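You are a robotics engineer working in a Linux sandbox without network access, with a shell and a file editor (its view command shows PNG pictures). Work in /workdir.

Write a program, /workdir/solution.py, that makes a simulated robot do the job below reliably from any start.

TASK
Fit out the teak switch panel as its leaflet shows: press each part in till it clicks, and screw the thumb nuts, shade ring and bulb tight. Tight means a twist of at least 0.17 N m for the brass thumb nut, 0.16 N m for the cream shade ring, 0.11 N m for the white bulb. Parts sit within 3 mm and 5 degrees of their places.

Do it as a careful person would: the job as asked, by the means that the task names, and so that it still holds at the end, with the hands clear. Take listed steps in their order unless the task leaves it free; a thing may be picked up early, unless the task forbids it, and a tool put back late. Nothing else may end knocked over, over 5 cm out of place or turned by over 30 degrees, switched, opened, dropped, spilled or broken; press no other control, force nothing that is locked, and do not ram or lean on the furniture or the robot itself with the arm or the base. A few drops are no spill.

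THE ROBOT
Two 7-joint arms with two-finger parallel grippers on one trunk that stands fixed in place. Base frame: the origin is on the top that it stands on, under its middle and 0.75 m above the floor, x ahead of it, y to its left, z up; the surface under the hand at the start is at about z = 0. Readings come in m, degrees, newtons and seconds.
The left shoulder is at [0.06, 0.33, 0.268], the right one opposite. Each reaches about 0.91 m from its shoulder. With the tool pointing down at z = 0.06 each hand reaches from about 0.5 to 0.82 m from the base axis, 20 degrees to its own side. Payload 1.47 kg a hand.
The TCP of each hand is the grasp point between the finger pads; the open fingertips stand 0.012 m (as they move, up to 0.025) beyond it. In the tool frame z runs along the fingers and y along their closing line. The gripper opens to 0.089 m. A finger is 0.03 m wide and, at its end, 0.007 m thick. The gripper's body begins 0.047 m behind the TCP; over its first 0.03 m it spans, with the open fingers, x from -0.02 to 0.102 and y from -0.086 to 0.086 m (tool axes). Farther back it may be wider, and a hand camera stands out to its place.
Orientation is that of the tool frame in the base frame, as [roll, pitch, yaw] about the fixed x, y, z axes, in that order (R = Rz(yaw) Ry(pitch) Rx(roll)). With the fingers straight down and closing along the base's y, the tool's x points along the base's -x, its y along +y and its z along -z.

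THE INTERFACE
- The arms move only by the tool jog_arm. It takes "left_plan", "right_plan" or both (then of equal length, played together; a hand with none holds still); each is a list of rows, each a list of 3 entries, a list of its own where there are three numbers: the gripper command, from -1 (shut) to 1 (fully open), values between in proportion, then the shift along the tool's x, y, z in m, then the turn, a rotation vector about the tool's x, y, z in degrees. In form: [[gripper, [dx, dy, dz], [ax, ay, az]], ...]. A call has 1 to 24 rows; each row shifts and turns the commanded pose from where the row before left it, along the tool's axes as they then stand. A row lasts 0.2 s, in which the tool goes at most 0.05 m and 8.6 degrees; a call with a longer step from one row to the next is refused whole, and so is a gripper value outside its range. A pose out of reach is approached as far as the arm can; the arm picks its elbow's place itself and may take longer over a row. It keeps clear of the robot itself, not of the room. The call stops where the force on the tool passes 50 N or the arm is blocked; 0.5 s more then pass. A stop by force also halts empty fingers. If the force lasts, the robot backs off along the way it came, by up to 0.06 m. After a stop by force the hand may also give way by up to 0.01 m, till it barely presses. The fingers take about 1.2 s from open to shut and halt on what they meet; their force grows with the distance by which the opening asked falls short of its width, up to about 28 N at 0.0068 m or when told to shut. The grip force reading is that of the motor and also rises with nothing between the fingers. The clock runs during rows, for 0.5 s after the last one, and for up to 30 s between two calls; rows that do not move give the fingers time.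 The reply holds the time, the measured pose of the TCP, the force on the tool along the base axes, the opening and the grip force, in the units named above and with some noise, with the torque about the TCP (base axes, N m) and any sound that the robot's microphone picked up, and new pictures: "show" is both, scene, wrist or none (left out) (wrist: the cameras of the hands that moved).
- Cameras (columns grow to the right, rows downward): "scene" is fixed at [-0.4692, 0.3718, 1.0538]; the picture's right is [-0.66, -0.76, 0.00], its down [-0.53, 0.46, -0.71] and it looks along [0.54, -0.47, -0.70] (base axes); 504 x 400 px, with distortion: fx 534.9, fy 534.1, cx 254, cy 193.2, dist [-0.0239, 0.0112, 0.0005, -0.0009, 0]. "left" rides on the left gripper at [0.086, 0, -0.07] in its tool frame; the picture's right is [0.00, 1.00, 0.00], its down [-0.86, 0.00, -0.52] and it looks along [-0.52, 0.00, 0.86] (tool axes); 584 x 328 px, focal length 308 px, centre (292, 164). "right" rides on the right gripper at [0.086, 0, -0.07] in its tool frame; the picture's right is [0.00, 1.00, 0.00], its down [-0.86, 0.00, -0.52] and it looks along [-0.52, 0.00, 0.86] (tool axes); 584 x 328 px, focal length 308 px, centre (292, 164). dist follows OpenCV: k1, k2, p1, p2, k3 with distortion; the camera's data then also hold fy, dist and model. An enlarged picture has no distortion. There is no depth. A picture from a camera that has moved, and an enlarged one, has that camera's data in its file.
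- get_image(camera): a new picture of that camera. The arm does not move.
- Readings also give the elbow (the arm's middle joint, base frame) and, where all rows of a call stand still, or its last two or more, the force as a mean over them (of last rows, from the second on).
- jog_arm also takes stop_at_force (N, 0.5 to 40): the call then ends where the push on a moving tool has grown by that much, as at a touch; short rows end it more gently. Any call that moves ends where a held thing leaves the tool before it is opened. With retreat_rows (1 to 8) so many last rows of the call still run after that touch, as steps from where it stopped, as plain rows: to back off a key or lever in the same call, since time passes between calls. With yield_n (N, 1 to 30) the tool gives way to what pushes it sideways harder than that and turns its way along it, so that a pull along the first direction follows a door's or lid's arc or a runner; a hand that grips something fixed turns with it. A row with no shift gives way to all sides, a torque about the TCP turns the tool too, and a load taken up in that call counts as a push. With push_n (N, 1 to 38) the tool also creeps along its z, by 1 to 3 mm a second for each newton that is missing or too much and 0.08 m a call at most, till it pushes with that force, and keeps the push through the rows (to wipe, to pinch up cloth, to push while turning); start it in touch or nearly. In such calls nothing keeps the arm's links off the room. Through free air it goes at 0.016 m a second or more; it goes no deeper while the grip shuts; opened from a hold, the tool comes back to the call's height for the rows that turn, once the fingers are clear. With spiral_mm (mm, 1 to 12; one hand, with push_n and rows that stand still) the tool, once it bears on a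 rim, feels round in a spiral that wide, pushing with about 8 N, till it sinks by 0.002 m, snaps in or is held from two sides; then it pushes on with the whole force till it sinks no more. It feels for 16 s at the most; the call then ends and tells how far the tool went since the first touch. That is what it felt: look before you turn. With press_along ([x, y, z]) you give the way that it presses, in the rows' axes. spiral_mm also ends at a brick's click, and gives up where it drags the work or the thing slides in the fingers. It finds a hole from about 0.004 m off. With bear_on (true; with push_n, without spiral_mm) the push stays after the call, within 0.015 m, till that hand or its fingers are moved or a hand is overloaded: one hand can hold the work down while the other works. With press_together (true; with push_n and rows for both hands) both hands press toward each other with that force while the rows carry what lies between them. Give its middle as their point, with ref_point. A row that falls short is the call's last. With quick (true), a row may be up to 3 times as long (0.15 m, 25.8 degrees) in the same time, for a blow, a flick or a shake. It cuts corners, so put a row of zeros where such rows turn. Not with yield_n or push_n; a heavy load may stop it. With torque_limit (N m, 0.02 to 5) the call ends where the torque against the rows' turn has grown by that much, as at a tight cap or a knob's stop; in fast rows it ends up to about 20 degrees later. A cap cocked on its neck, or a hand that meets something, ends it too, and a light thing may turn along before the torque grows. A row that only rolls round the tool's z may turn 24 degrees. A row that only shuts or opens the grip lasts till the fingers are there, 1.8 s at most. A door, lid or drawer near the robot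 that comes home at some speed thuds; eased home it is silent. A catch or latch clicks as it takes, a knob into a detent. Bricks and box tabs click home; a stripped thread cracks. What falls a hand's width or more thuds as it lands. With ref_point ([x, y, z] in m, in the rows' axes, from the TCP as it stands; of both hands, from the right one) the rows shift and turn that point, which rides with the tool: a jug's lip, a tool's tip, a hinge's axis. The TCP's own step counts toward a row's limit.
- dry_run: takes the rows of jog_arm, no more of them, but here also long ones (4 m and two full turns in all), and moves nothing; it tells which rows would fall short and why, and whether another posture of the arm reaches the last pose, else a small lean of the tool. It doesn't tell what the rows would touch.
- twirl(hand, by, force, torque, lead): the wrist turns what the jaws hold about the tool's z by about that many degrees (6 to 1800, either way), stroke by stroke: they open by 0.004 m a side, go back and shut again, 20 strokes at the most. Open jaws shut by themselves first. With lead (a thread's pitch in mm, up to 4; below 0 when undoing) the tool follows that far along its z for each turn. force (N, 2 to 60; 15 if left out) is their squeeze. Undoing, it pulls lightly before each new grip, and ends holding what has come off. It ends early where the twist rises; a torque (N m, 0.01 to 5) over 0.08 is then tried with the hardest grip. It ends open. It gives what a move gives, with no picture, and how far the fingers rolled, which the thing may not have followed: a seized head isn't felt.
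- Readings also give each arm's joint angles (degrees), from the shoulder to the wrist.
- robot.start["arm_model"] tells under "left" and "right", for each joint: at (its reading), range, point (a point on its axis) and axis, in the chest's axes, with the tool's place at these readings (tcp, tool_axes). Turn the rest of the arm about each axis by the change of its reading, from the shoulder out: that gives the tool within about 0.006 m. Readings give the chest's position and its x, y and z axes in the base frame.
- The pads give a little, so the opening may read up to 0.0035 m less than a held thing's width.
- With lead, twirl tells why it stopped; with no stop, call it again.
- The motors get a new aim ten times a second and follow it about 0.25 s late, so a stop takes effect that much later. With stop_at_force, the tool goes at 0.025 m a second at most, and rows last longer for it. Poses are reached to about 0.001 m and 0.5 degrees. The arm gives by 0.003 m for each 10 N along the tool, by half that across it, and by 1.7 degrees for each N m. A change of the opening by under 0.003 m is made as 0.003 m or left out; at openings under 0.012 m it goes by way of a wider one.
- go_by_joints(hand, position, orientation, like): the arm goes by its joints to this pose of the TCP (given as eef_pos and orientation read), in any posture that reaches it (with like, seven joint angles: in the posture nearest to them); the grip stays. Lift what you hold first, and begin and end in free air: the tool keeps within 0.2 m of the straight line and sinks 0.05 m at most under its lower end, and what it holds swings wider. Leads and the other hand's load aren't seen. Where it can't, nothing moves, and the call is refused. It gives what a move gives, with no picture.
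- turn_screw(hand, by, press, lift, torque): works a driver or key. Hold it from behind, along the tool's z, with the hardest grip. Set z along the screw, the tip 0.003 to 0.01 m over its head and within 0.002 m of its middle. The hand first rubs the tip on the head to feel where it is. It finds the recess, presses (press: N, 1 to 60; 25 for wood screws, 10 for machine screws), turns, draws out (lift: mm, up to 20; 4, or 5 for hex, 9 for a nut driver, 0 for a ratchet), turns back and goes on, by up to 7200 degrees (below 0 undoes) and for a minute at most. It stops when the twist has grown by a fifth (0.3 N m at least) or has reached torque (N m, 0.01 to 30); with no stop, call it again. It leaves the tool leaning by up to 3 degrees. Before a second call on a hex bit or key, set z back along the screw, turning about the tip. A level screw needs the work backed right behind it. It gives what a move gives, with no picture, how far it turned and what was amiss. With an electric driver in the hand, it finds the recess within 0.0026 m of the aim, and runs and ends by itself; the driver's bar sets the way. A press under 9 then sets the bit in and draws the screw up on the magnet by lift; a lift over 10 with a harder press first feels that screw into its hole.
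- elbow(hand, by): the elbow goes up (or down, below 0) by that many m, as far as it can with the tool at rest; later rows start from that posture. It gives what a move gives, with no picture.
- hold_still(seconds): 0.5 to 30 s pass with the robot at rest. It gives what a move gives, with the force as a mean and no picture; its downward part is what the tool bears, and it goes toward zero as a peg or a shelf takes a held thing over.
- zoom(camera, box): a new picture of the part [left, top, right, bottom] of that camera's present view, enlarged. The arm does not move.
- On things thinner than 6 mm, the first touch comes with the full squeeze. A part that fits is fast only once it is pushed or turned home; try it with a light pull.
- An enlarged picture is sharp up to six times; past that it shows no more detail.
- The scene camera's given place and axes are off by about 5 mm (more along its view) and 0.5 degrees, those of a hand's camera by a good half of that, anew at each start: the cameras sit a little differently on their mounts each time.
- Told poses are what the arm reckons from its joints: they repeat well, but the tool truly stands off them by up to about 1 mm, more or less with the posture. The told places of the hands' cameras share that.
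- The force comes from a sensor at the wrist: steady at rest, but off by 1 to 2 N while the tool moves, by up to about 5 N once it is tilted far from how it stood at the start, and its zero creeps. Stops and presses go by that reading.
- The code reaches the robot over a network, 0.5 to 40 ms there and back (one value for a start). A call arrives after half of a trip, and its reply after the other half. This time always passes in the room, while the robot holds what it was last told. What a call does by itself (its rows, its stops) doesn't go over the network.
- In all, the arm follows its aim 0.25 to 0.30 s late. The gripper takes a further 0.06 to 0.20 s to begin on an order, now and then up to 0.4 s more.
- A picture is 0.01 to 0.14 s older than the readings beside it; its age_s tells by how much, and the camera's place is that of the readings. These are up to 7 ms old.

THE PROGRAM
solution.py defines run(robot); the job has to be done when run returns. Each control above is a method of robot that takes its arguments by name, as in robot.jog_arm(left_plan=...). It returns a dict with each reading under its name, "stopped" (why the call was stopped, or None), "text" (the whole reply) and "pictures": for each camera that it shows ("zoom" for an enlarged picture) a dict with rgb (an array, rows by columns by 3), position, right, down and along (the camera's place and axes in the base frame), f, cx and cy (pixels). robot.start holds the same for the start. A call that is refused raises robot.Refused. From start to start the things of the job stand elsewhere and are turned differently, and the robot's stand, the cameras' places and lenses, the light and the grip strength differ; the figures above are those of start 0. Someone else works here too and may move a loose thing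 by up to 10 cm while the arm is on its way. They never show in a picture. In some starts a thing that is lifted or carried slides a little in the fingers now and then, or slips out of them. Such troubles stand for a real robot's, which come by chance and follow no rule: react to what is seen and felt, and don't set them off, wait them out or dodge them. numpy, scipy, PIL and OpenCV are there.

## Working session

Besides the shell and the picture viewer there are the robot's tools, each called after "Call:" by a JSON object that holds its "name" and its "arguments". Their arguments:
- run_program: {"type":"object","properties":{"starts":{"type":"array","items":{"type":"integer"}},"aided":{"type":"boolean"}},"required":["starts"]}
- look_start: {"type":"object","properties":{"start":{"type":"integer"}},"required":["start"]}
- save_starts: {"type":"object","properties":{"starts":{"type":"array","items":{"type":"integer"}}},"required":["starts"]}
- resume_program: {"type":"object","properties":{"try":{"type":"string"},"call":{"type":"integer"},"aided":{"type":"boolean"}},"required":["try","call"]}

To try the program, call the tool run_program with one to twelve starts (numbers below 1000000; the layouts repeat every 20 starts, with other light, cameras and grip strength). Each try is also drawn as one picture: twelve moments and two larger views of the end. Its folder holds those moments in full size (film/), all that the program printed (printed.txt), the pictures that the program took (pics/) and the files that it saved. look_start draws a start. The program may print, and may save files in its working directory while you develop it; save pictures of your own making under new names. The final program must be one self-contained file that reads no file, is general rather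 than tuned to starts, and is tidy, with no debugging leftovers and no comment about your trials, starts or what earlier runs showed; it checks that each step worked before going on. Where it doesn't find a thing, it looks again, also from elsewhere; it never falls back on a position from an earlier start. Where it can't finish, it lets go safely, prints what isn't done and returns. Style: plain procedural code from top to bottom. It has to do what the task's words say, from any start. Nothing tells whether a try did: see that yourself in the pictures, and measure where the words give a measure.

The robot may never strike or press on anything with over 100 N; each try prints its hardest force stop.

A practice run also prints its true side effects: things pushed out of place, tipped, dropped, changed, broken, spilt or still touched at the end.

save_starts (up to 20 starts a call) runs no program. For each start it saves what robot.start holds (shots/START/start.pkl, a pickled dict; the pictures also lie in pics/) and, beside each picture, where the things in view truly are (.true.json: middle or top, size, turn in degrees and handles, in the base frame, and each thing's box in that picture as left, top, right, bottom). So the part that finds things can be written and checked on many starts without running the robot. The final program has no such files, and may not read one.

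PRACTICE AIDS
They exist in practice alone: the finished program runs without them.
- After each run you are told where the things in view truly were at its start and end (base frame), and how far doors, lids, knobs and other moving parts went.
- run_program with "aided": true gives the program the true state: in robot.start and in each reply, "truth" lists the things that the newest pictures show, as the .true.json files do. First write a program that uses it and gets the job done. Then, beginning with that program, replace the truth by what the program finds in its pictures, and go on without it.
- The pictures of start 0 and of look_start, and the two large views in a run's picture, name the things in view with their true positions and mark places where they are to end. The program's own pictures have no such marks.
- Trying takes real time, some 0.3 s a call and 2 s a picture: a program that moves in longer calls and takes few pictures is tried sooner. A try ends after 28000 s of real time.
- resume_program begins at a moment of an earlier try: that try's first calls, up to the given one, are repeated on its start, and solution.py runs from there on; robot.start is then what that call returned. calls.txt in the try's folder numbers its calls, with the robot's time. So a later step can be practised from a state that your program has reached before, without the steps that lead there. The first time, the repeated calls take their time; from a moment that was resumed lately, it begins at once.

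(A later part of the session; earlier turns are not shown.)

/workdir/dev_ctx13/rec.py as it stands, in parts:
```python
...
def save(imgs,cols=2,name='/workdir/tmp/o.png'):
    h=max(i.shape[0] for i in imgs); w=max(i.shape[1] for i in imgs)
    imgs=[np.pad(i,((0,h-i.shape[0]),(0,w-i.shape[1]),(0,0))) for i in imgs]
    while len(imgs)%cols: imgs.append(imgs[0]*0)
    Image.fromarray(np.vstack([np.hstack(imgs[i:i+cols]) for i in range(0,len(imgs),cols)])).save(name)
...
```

View /workdir/runs/052_start198/film.png

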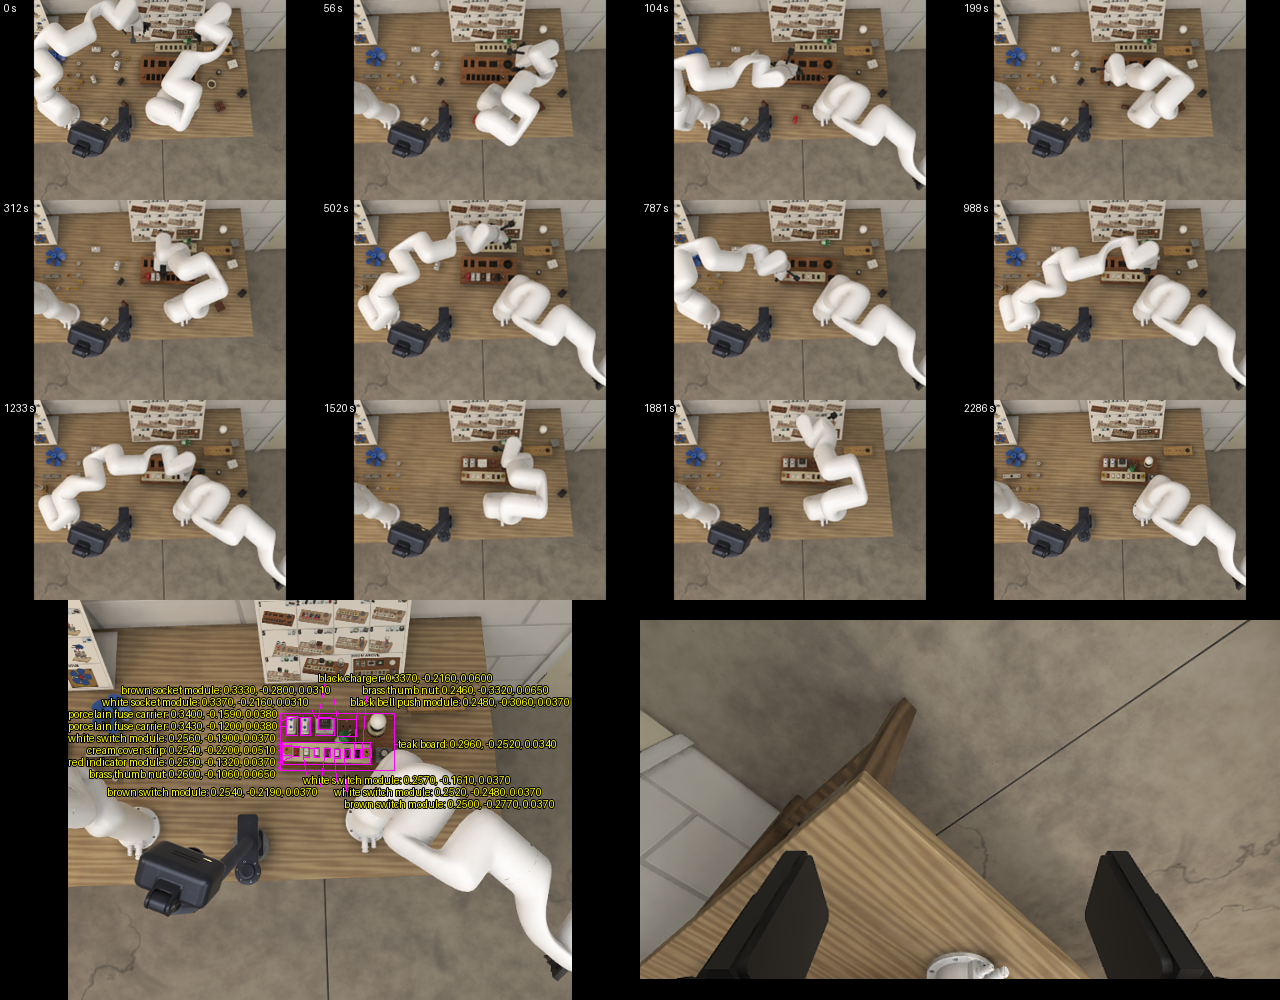

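```bash
cd /workdir; ls runs/052_start198/film; ls runs/052_start190/pics | tail -12; ls runs/052_start198/pics | grep png | tail -45 | tr '\n' ' '; echo; grep -n "" runs/052_start198/calls.txt | sed -n '1235,1420p' | awk '{printf "%s %s %s | ", $1,$2,$4} END{print ""}'
```

```text
00_0s.png
01_56s.png
02_104s.png
03_199s.png
04_312s.png
05_502s.png
06_787s.png
07_988s.png
08_1233s.png
09_1520s.png
10_1881s.png
11_2286s.png
935_zoom.json
935_zoom.png
939_zoom.json
939_zoom.png
955_zoom.json
955_zoom.png
968_zoom.json
968_zoom.png
981_zoom.json
981_zoom.png
985_zoom.json
985_zoom.png
409_zoom.png 413_zoom.png 430_zoom.png 439_zoom.png 452_zoom.png 456_zoom.png 469_zoom.png 474_zoom.png 511_zoom.png 527_zoom.png 543_zoom.png 547_zoom.png 557_zoom.png 571_zoom.png 575_zoom.png 579_zoom.png 593_zoom.png 606_zoom.png 618_zoom.png 622_zoom.png 685_zoom.png 691_zoom.png 704_zoom.png 715_zoom.png 728_zoom.png 744_zoom.png 748_zoom.png 808_zoom.png 814_zoom.png 823_zoom.png 836_zoom.png 840_zoom.png 856_zoom.png 865_zoom.png 877_zoom.png 881_zoom.png 905_zoom.png 916_zoom.png 928_zoom.png 932_zoom.png 948_zoom.png 956_zoom.png 968_zoom.png 972_zoom.png 988_zoom.png 
1235:1235 1920.0 jog_arm | 1236:1236 1921.4 jog_arm | 1237:1237 1923.2 jog_arm | 1238:1238 1923.3 dry_run | 1239:1239 1924.2 jog_arm | 1240:1240 1925.7 jog_arm | 1241:1241 1927.4 jog_arm | 1242:1242 1927.5 dry_run | 1243:1243 1928.5 jog_arm | 1244:1244 1933.2 go_by_joints | 1245:1245 1933.2 dry_run | 1246:1246 1934.6 jog_arm | 1247:1247 1935.4 jog_arm | 1248:1248 1935.4 zoom | 1249:1249 1936.4 jog_arm | 1250:1250 1938.8 jog_arm | 1251:1251 1940.0 jog_arm | 1252:1252 1940.0 dry_run | 1253:1253 1941.2 jog_arm | 1254:1254 1941.3 dry_run | 1255:1255 1942.5 jog_arm | 1256:1256 1945.2 go_by_joints | 1257:1257 1945.2 dry_run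 | 1258:1258 1946.2 jog_arm | 1259:1259 1947.4 jog_arm | 1260:1260 1948.2 jog_arm | 1261:1261 1948.2 zoom | 1262:1262 1950.0 jog_arm | 1263:1263 1950.0 dry_run | 1264:1264 1950.0 dry_run | 1265:1265 1950.1 dry_run | 1266:1266 1950.1 dry_run | 1267:1267 1951.1 jog_arm | 1268:1268 1952.6 go_by_joints | 1269:1269 1952.6 dry_run | 1270:1270 1953.8 jog_arm | 1271:1271 1954.6 jog_arm | 1272:1272 1954.6 zoom | 1273:1273 1955.4 jog_arm | 1274:1274 1957.3 jog_arm | 1275:1275 1959.0 jog_arm | 1276:1276 1959.0 dry_run | 1277:1277 1960.2 jog_arm | 1278:1278 1960.2 dry_run | 1279:1279 1961.4 jog_arm | 1280:1280 1961.6 dry_run | 1281:1281 1962.7 jog_arm | 1282:1282 1966.0 go_by_joints | 1283:1283 1966.1 dry_run | 1284:1284 1967.2 jog_arm | 1285:1285 1968.0 jog_arm | 1286:1286 1968.0 zoom | 1287:1287 1969.8 jog_arm | 1288:1288 1969.9 dry_run | 1289:1289 1970.8 jog_arm | 1290:1290 1974.0 go_by_joints | 1291:1291 1974.0 dry_run | 1292:1292 1975.0 jog_arm | 1293:1293 1976.9 jog_arm | 1294:1294 1977.7 jog_arm | 1295:1295 1977.8 zoom | 1296:1296 1977.9 dry_run | 1297:1297 1979.5 jog_arm | 1298:1298 1980.3 jog_arm | 1299:1299 1980.3 zoom | 1300:1300 1983.3 go_by_joints | 1301:1301 1983.4 dry_run | 1302:1302 1984.3 jog_arm | 1303:1303 1986.2 go_by_joints | 1304:1304 1988.9 go_by_joints | 1305:1305 1990.9 go_by_joints | 1306:1306 1993.5 go_by_joints | 1307:1307 1993.5 dry_run | 1308:1308 1994.5 jog_arm | 1309:1309 1996.3 jog_arm | 1310:1310 1997.0 jog_arm | 1311:1311 1997.1 zoom | 1312:1312 1998.8 go_by_joints | 1313:1313 1998.9 dry_run | 1314:1314 1999.8 jog_arm | 1315:1315 2000.6 jog_arm | 1316:1316 2000.7 zoom | 1317:1317 2002.9 go_by_joints | 1318:1318 2002.9 dry_run | 1319:1319 2004.7 jog_arm | 1320:1320 2005.5 jog_arm | 1321:1321 2005.5 zoom | 1322:1322 2009.1 go_by_joints | 1323:1323 2009.2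 dry_run | 1324:1324 2010.2 jog_arm | 1325:1325 2012.6 go_by_joints | 1326:1326 2015.1 go_by_joints | 1327:1327 2019.5 go_by_joints | 1328:1328 2019.5 dry_run | 1329:1329 2020.5 jog_arm | 1330:1330 2021.3 jog_arm | 1331:1331 2021.3 zoom | 1332:1332 2023.0 go_by_joints | 1333:1333 2023.0 dry_run | 1334:1334 2024.0 jog_arm | 1335:1335 2024.7 jog_arm | 1336:1336 2024.8 zoom | 1337:1337 2026.5 go_by_joints | 1338:1338 2026.5 dry_run | 1339:1339 2027.5 jog_arm | 1340:1340 2028.3 jog_arm | 1341:1341 2028.3 zoom | 1342:1342 2030.6 go_by_joints | 1343:1343 2030.6 dry_run | 1344:1344 2032.4 jog_arm | 1345:1345 2033.2 jog_arm | 1346:1346 2033.2 zoom | 1347:1347 2060.2 go_by_joints | 1348:1348 2062.5 go_by_joints | 1349:1349 2062.5 dry_run | 1350:1350 2063.7 jog_arm | 1351:1351 2064.5 jog_arm | 1352:1352 2064.5 zoom | 1353:1353 2066.5 jog_arm | 1354:1354 2066.5 dry_run | 1355:1355 2066.6 dry_run | 1356:1356 2066.6 dry_run | 1357:1357 2066.6 dry_run | 1358:1358 2067.6 jog_arm | 1359:1359 2070.8 go_by_joints | 1360:1360 2070.9 dry_run | 1361:1361 2072.1 jog_arm | 1362:1362 2072.8 jog_arm | 1363:1363 2072.9 zoom | 1364:1364 2073.9 jog_arm | 1365:1365 2075.8 jog_arm | 1366:1366 2077.1 jog_arm | 1367:1367 2077.2 dry_run | 1368:1368 2078.3 jog_arm | 1369:1369 2078.4 dry_run | 1370:1370 2079.5 jog_arm | 1371:1371 2079.8 dry_run | 1372:1372 2080.9 jog_arm | 1373:1373 2085.6 go_by_joints | 1374:1374 2085.6 dry_run | 1375:1375 2086.8 jog_arm | 1376:1376 2087.6 jog_arm | 1377:1377 2087.6 zoom | 1378:1378 2092.3 jog_arm | 1379:1379 2092.3 dry_run | 1380:1380 2093.3 jog_arm | 1381:1381 2097.7 jog_arm | 1382:1382 2098.9 jog_arm | 1383:1383 2098.9 dry_run | 1384:1384 2100.1 jog_arm | 1385:1385 2100.2 dry_run | 1386:1386 2101.4 jog_arm | 1387:1387 2103.0 go_by_joints | 1388:1388 2103.0 dry_run | 1389:1389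 2104.0 jog_arm | 1390:1390 2105.6 jog_arm | 1391:1391 2106.4 jog_arm | 1392:1392 2106.4 zoom | 1393:1393 2107.7 dry_run | 1394:1394 2109.0 jog_arm | 1395:1395 2109.8 jog_arm | 1396:1396 2109.8 zoom | 1397:1397 2113.2 jog_arm | 1398:1398 2113.3 dry_run | 1399:1399 2113.3 dry_run | 1400:1400 2113.3 dry_run | 1401:1401 2113.4 dry_run | 1402:1402 2115.7 go_by_joints | 1403:1403 2115.7 dry_run | 1404:1404 2116.7 jog_arm | 1405:1405 2120.2 jog_arm | 1406:1406 2121.6 jog_arm | 1407:1407 2122.6 jog_arm | 1408:1408 2122.6 dry_run | 1409:1409 2123.6 jog_arm | 1410:1410 2123.7 dry_run | 1411:1411 2124.7 jog_arm | 1412:1412 2126.5 go_by_joints | 1413:1413 2126.5 dry_run | 1414:1414 2127.5 jog_arm | 1415:1415 2129.5 jog_arm | 1416:1416 2130.3 jog_arm | 1417:1417 2130.3 zoom | 1418:1418 2134.8 go_by_joints | 1419:1419 2134.9 dry_run | 1420:1420 2135.8 jog_arm | 
```

```bash
cd /workdir; cat > /tmp/ends.py <<'E'
import glob,sys,os
from PIL import Image, ImageDraw
starts=[int(a) for a in sys.argv[2:]]
run=sys.argv[1]
tiles=[]
for s in starts:
    d=f'runs/{run}_start{s}'
    f=sorted(glob.glob(d+'/film/*.png'))[-1]
    im=Image.open(f).convert('RGB')
    tiles.append((s,im))
print(tiles[0][1].size)
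W,H=tiles[0][1].size
out=Image.new('RGB',(4*480,3*330))
import numpy as np
for i,(s,im) in enumerate(tiles):
    a=np.asarray(im).astype(int)
    c=im.crop((150,70,390,235)).resize((480,330),Image.LANCZOS)
    ImageDraw.Draw(c).text((4,4),str(s),fill=(255,255,0))
    out.paste(c,((i%4)*480,(i//4)*330))
out.save('/tmp/ends.png')
E
python3 /tmp/ends.py 052 181 198 194 177 180 182 183 185 186 187 189 190
python3 - <<'E'
import glob,re
from PIL import Image, ImageDraw
d='/workdir/runs/052_start198/pics/'
fs=sorted(glob.glob(d+'*.png'),key=lambda f:int(re.search(r'/(\d+)_',f[len(d)-1:]).group(1)))
fs=[f for f in fs if int(re.search(r'/(\d+)_',f[len(d)-1:]).group(1))>=1150]
print([f[len(d):] for f in fs])
E
```

```text
(640, 400)
['1170_zoom.png', '1177_zoom.png', '1188_zoom.png', '1200_zoom.png', '1204_zoom.png', '1220_zoom.png', '1233_zoom.png', '1245_zoom.png', '1249_zoom.png', '1268_zoom.png', '1282_zoom.png', '1320_zoom.png', '1333_zoom.png', '1344_zoom.png', '1358_zoom.png', '1367_zoom.png', '1372_zoom.png', '1384_zoom.png', '1389_zoom.png', '1394_zoom.png', '1404_zoom.png', '1409_zoom.png', '1414_zoom.png', '1419_zoom.png', '1425_zoom.png', '1436_zoom.png', '1451_zoom.png', '1466_zoom.png', '1470_zoom.png', '1491_zoom.png', '1518_zoom.png', '1539_zoom.png', '1561_zoom.png', '1565_zoom.png', '1586_zoom.png', '1607_zoom.png', '1611_zoom.png', '1615_zoom.png', '1619_zoom.png', '1623_zoom.png']
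```

View /tmp/ends.png

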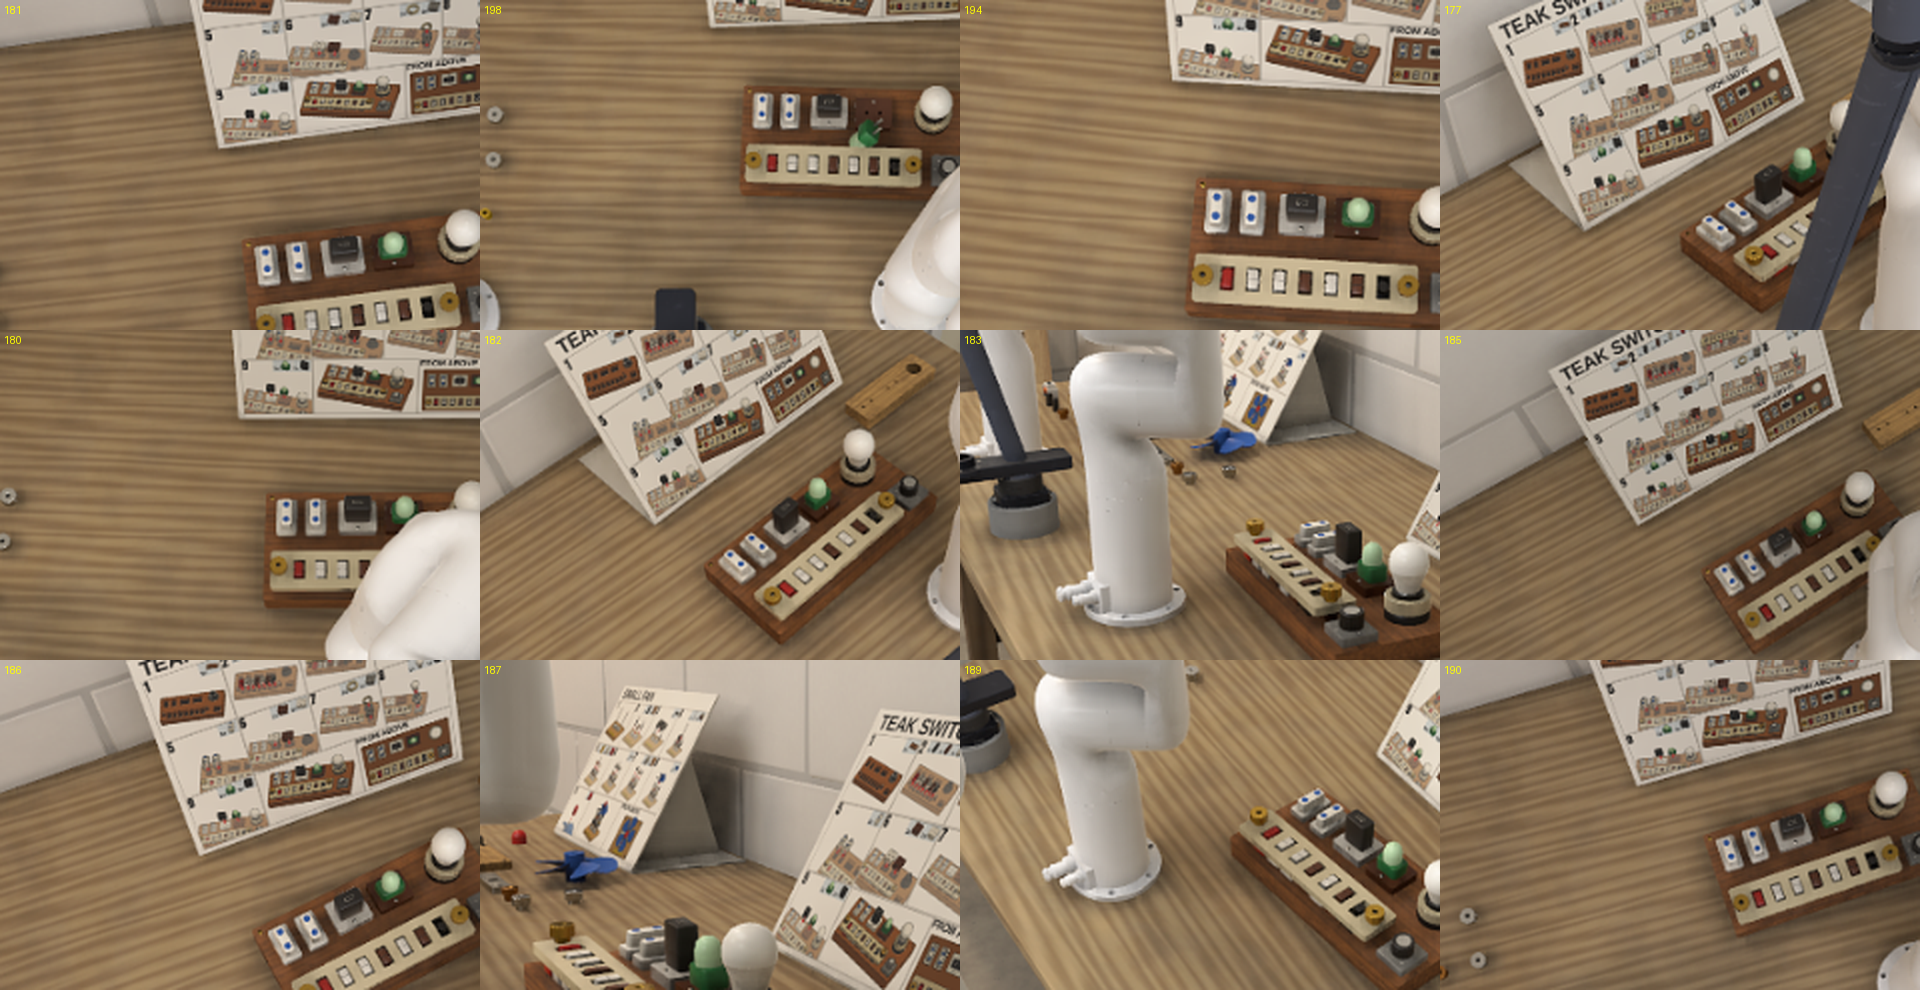

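```bash
cd /workdir; python3 - <<'E'
import glob,re,os
from PIL import Image, ImageDraw
def pics(d):
    return sorted(glob.glob(d+'/pics/*.png'),key=lambda f:int(os.path.basename(f).split('_')[0]))
fs=[f for f in pics('runs/052_start198') if 1188<=int(os.path.basename(f).split('_')[0])<=1470][:25]
out=Image.new('RGB',(5*384,5*230))
for i,f in enumerate(fs):
    im=Image.open(f).convert('RGB'); im.thumbnail((384,230))
    ImageDraw.Draw(im).text((4,4),os.path.basename(f),fill=(255,255,0))
    out.paste(im,((i%5)*384,(i//5)*230))
out.save('/tmp/s198.png')
st=[181,194,177,180,182,183,185,186,187,189,190]
out=Image.new('RGB',(4*480,3*330))
for i,s in enumerate(st):
    f=pics(f'runs/052_start{s}')[-1]
    im=Image.open(f).convert('RGB'); print(s,f,im.size); im.thumbnail((480,330))
    ImageDraw.Draw(im).text((4,4),str(s),fill=(255,255,0))
    out.paste(im,((i%4)*480,(i//4)*330))
out.save('/tmp/last.png')
E
```

```text
181 runs/052_start181/pics/1729_zoom.png (584, 328)
194 runs/052_start194/pics/1346_zoom.png (584, 328)
177 runs/052_start177/pics/1254_zoom.png (584, 328)
180 runs/052_start180/pics/1248_zoom.png (584, 328)
182 runs/052_start182/pics/1245_zoom.png (584, 328)
183 runs/052_start183/pics/1287_zoom.png (584, 328)
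185 runs/052_start185/pics/1338_zoom.png (584, 328)
186 runs/052_start186/pics/1264_zoom.png (584, 328)
187 runs/052_start187/pics/1171_zoom.png (584, 328)
189 runs/052_start189/pics/1156_zoom.png (584, 328)
190 runs/052_start190/pics/1307_zoom.png (584, 328)
```

View /tmp/s198.png

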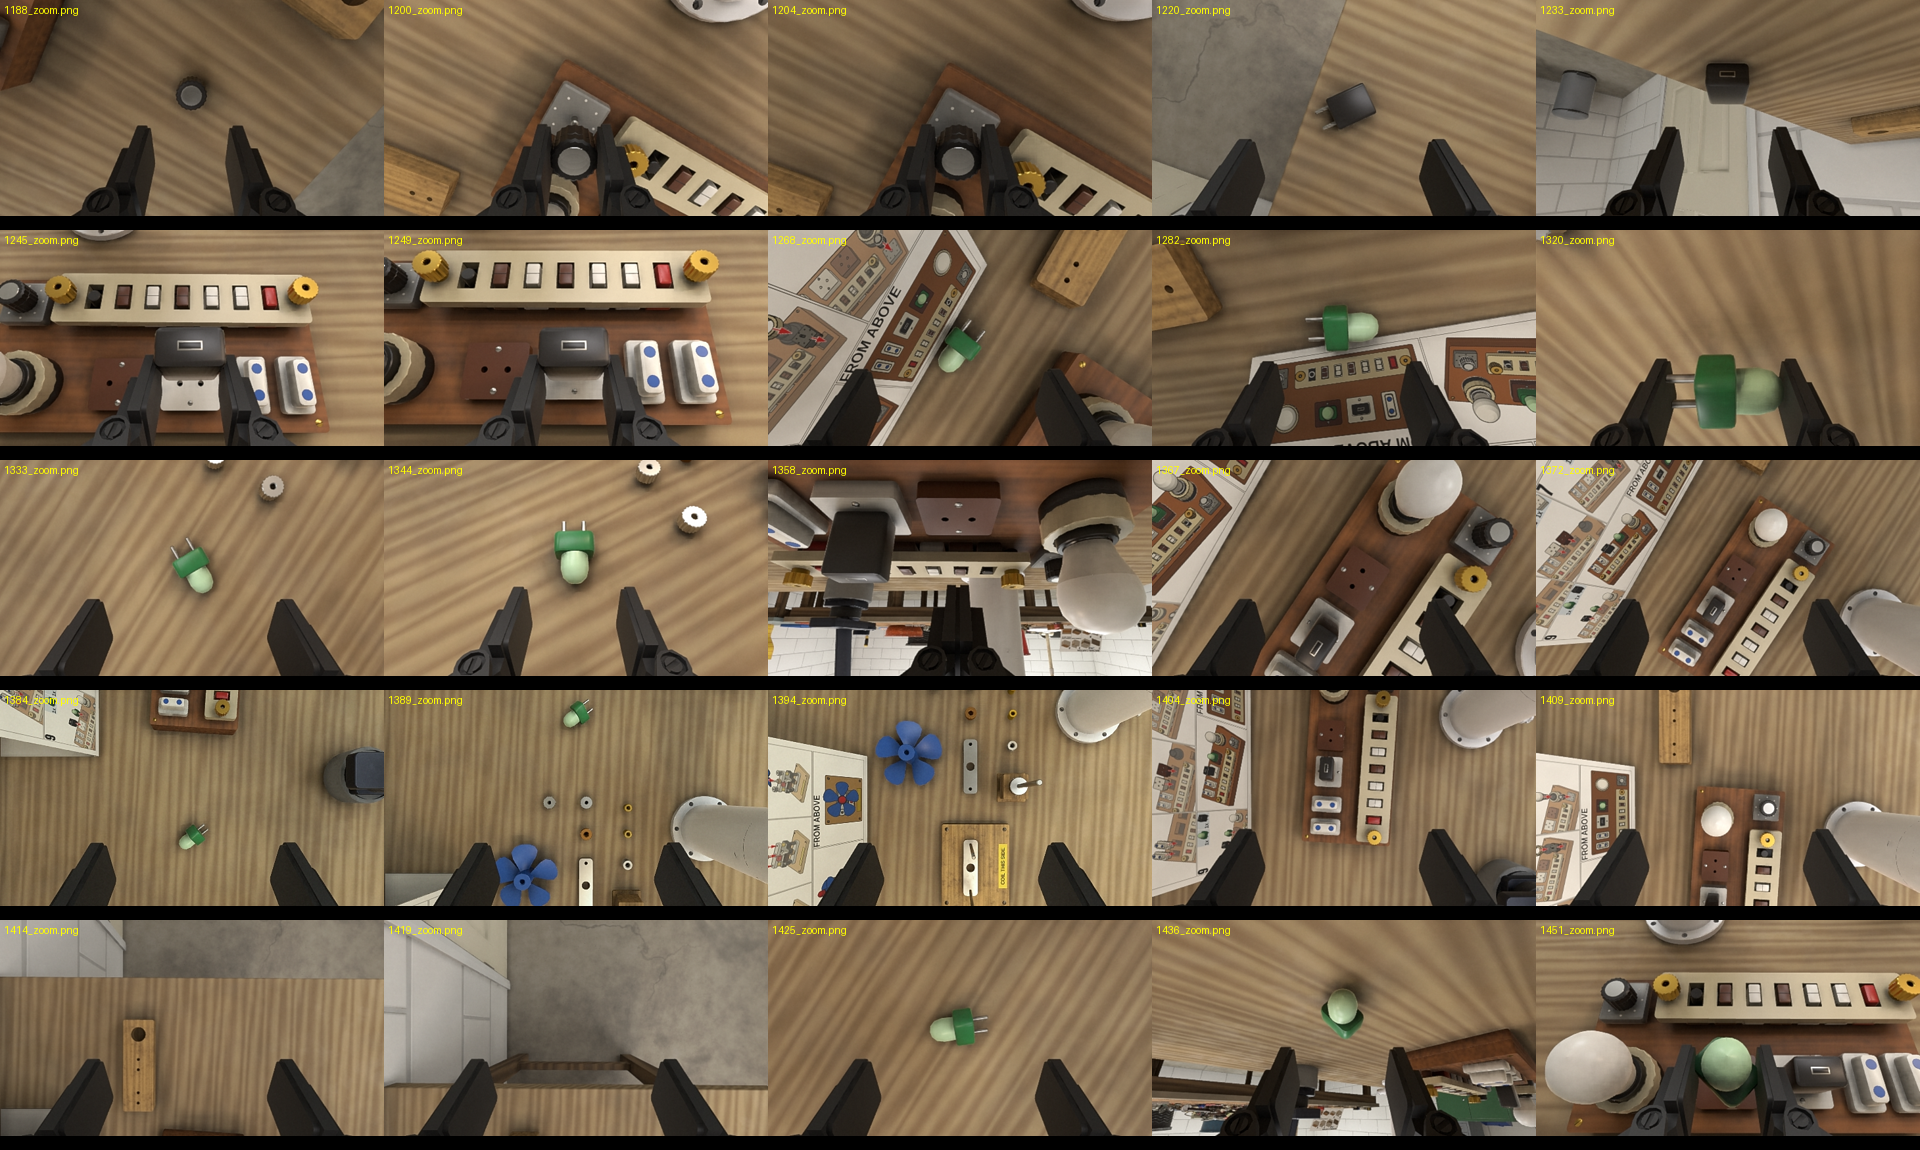

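View /tmp/last.png

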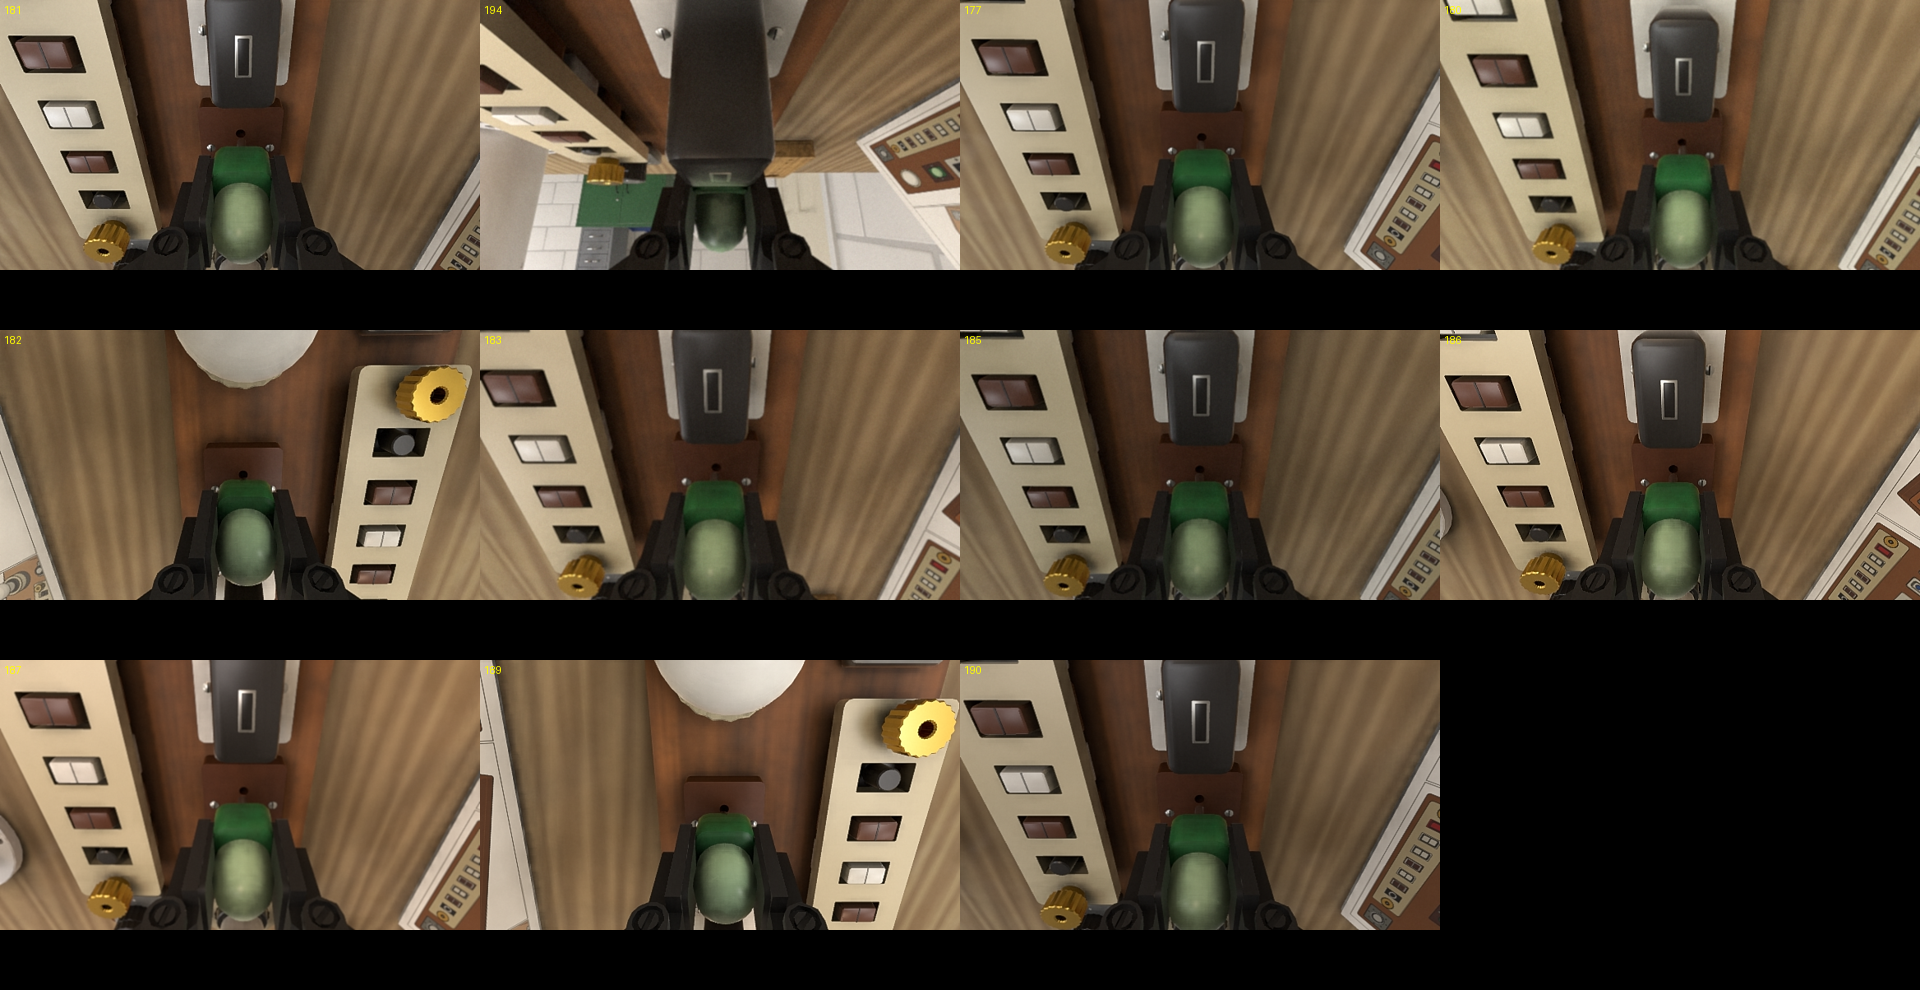

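```bash
cd /workdir; python3 - <<'E'
import glob,re,os
from PIL import Image, ImageDraw
import numpy as np
def pics(d):
    return sorted(glob.glob(d+'/pics/*.png'),key=lambda f:int(os.path.basename(f).split('_')[0]))
fs=[f for f in pics('runs/052_start198') if 1425<=int(os.path.basename(f).split('_')[0])<=1570][:9]
out=Image.new('RGB',(3*584,3*328))
for i,f in enumerate(fs):
    im=Image.open(f).convert('RGB')
    ImageDraw.Draw(im).text((4,4),os.path.basename(f),fill=(255,255,0))
    out.paste(im,((i%3)*584,(i//3)*328))
out.save('/tmp/s198.png')
st=[181,194,177,180,182,183,185,186,187,189,190]
out=Image.new('RGB',(4*480,3*400))
for i,s in enumerate(st):
    f=sorted(glob.glob(f'runs/052_start{s}/film/*.png'))[-1]
    im=Image.open(f).convert('RGB').crop((68,0,572,400))
    a=np.asarray(im).astype(int)
    m=(a[...,1]>a[...,0]+25)&(a[...,1]>a[...,2]+15)
    m[:120]=False
    ys,xs=np.nonzero(m)
    cx,cy=(np.median(xs),np.median(ys)) if len(xs) else (252,200)
    c=im.crop((int(cx-120),int(cy-90),int(cx+120),int(cy+110))).resize((480,400),Image.LANCZOS)
    ImageDraw.Draw(c).text((4,4),str(s),fill=(255,255,0))
    out.paste(c,((i%4)*480,(i//4)*400))
out.save('/tmp/last.png')
E
cd dev; grep -n "slid too far" *.py; wc -l g1.py r0.py k1.py p0.py c0.py v0.py d0.py l0.py j0.py
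```

```text
j0.py:83:        raise Setback("the part has slid too far to be set down there")
j0.py:272:            raise Setback("the part has slid too far for its seat")
   124 g1.py
   144 r0.py
    71 k1.py
   173 p0.py
   589 c0.py
   184 v0.py
   329 d0.py
   233 l0.py
   676 j0.py
  2523 total
```

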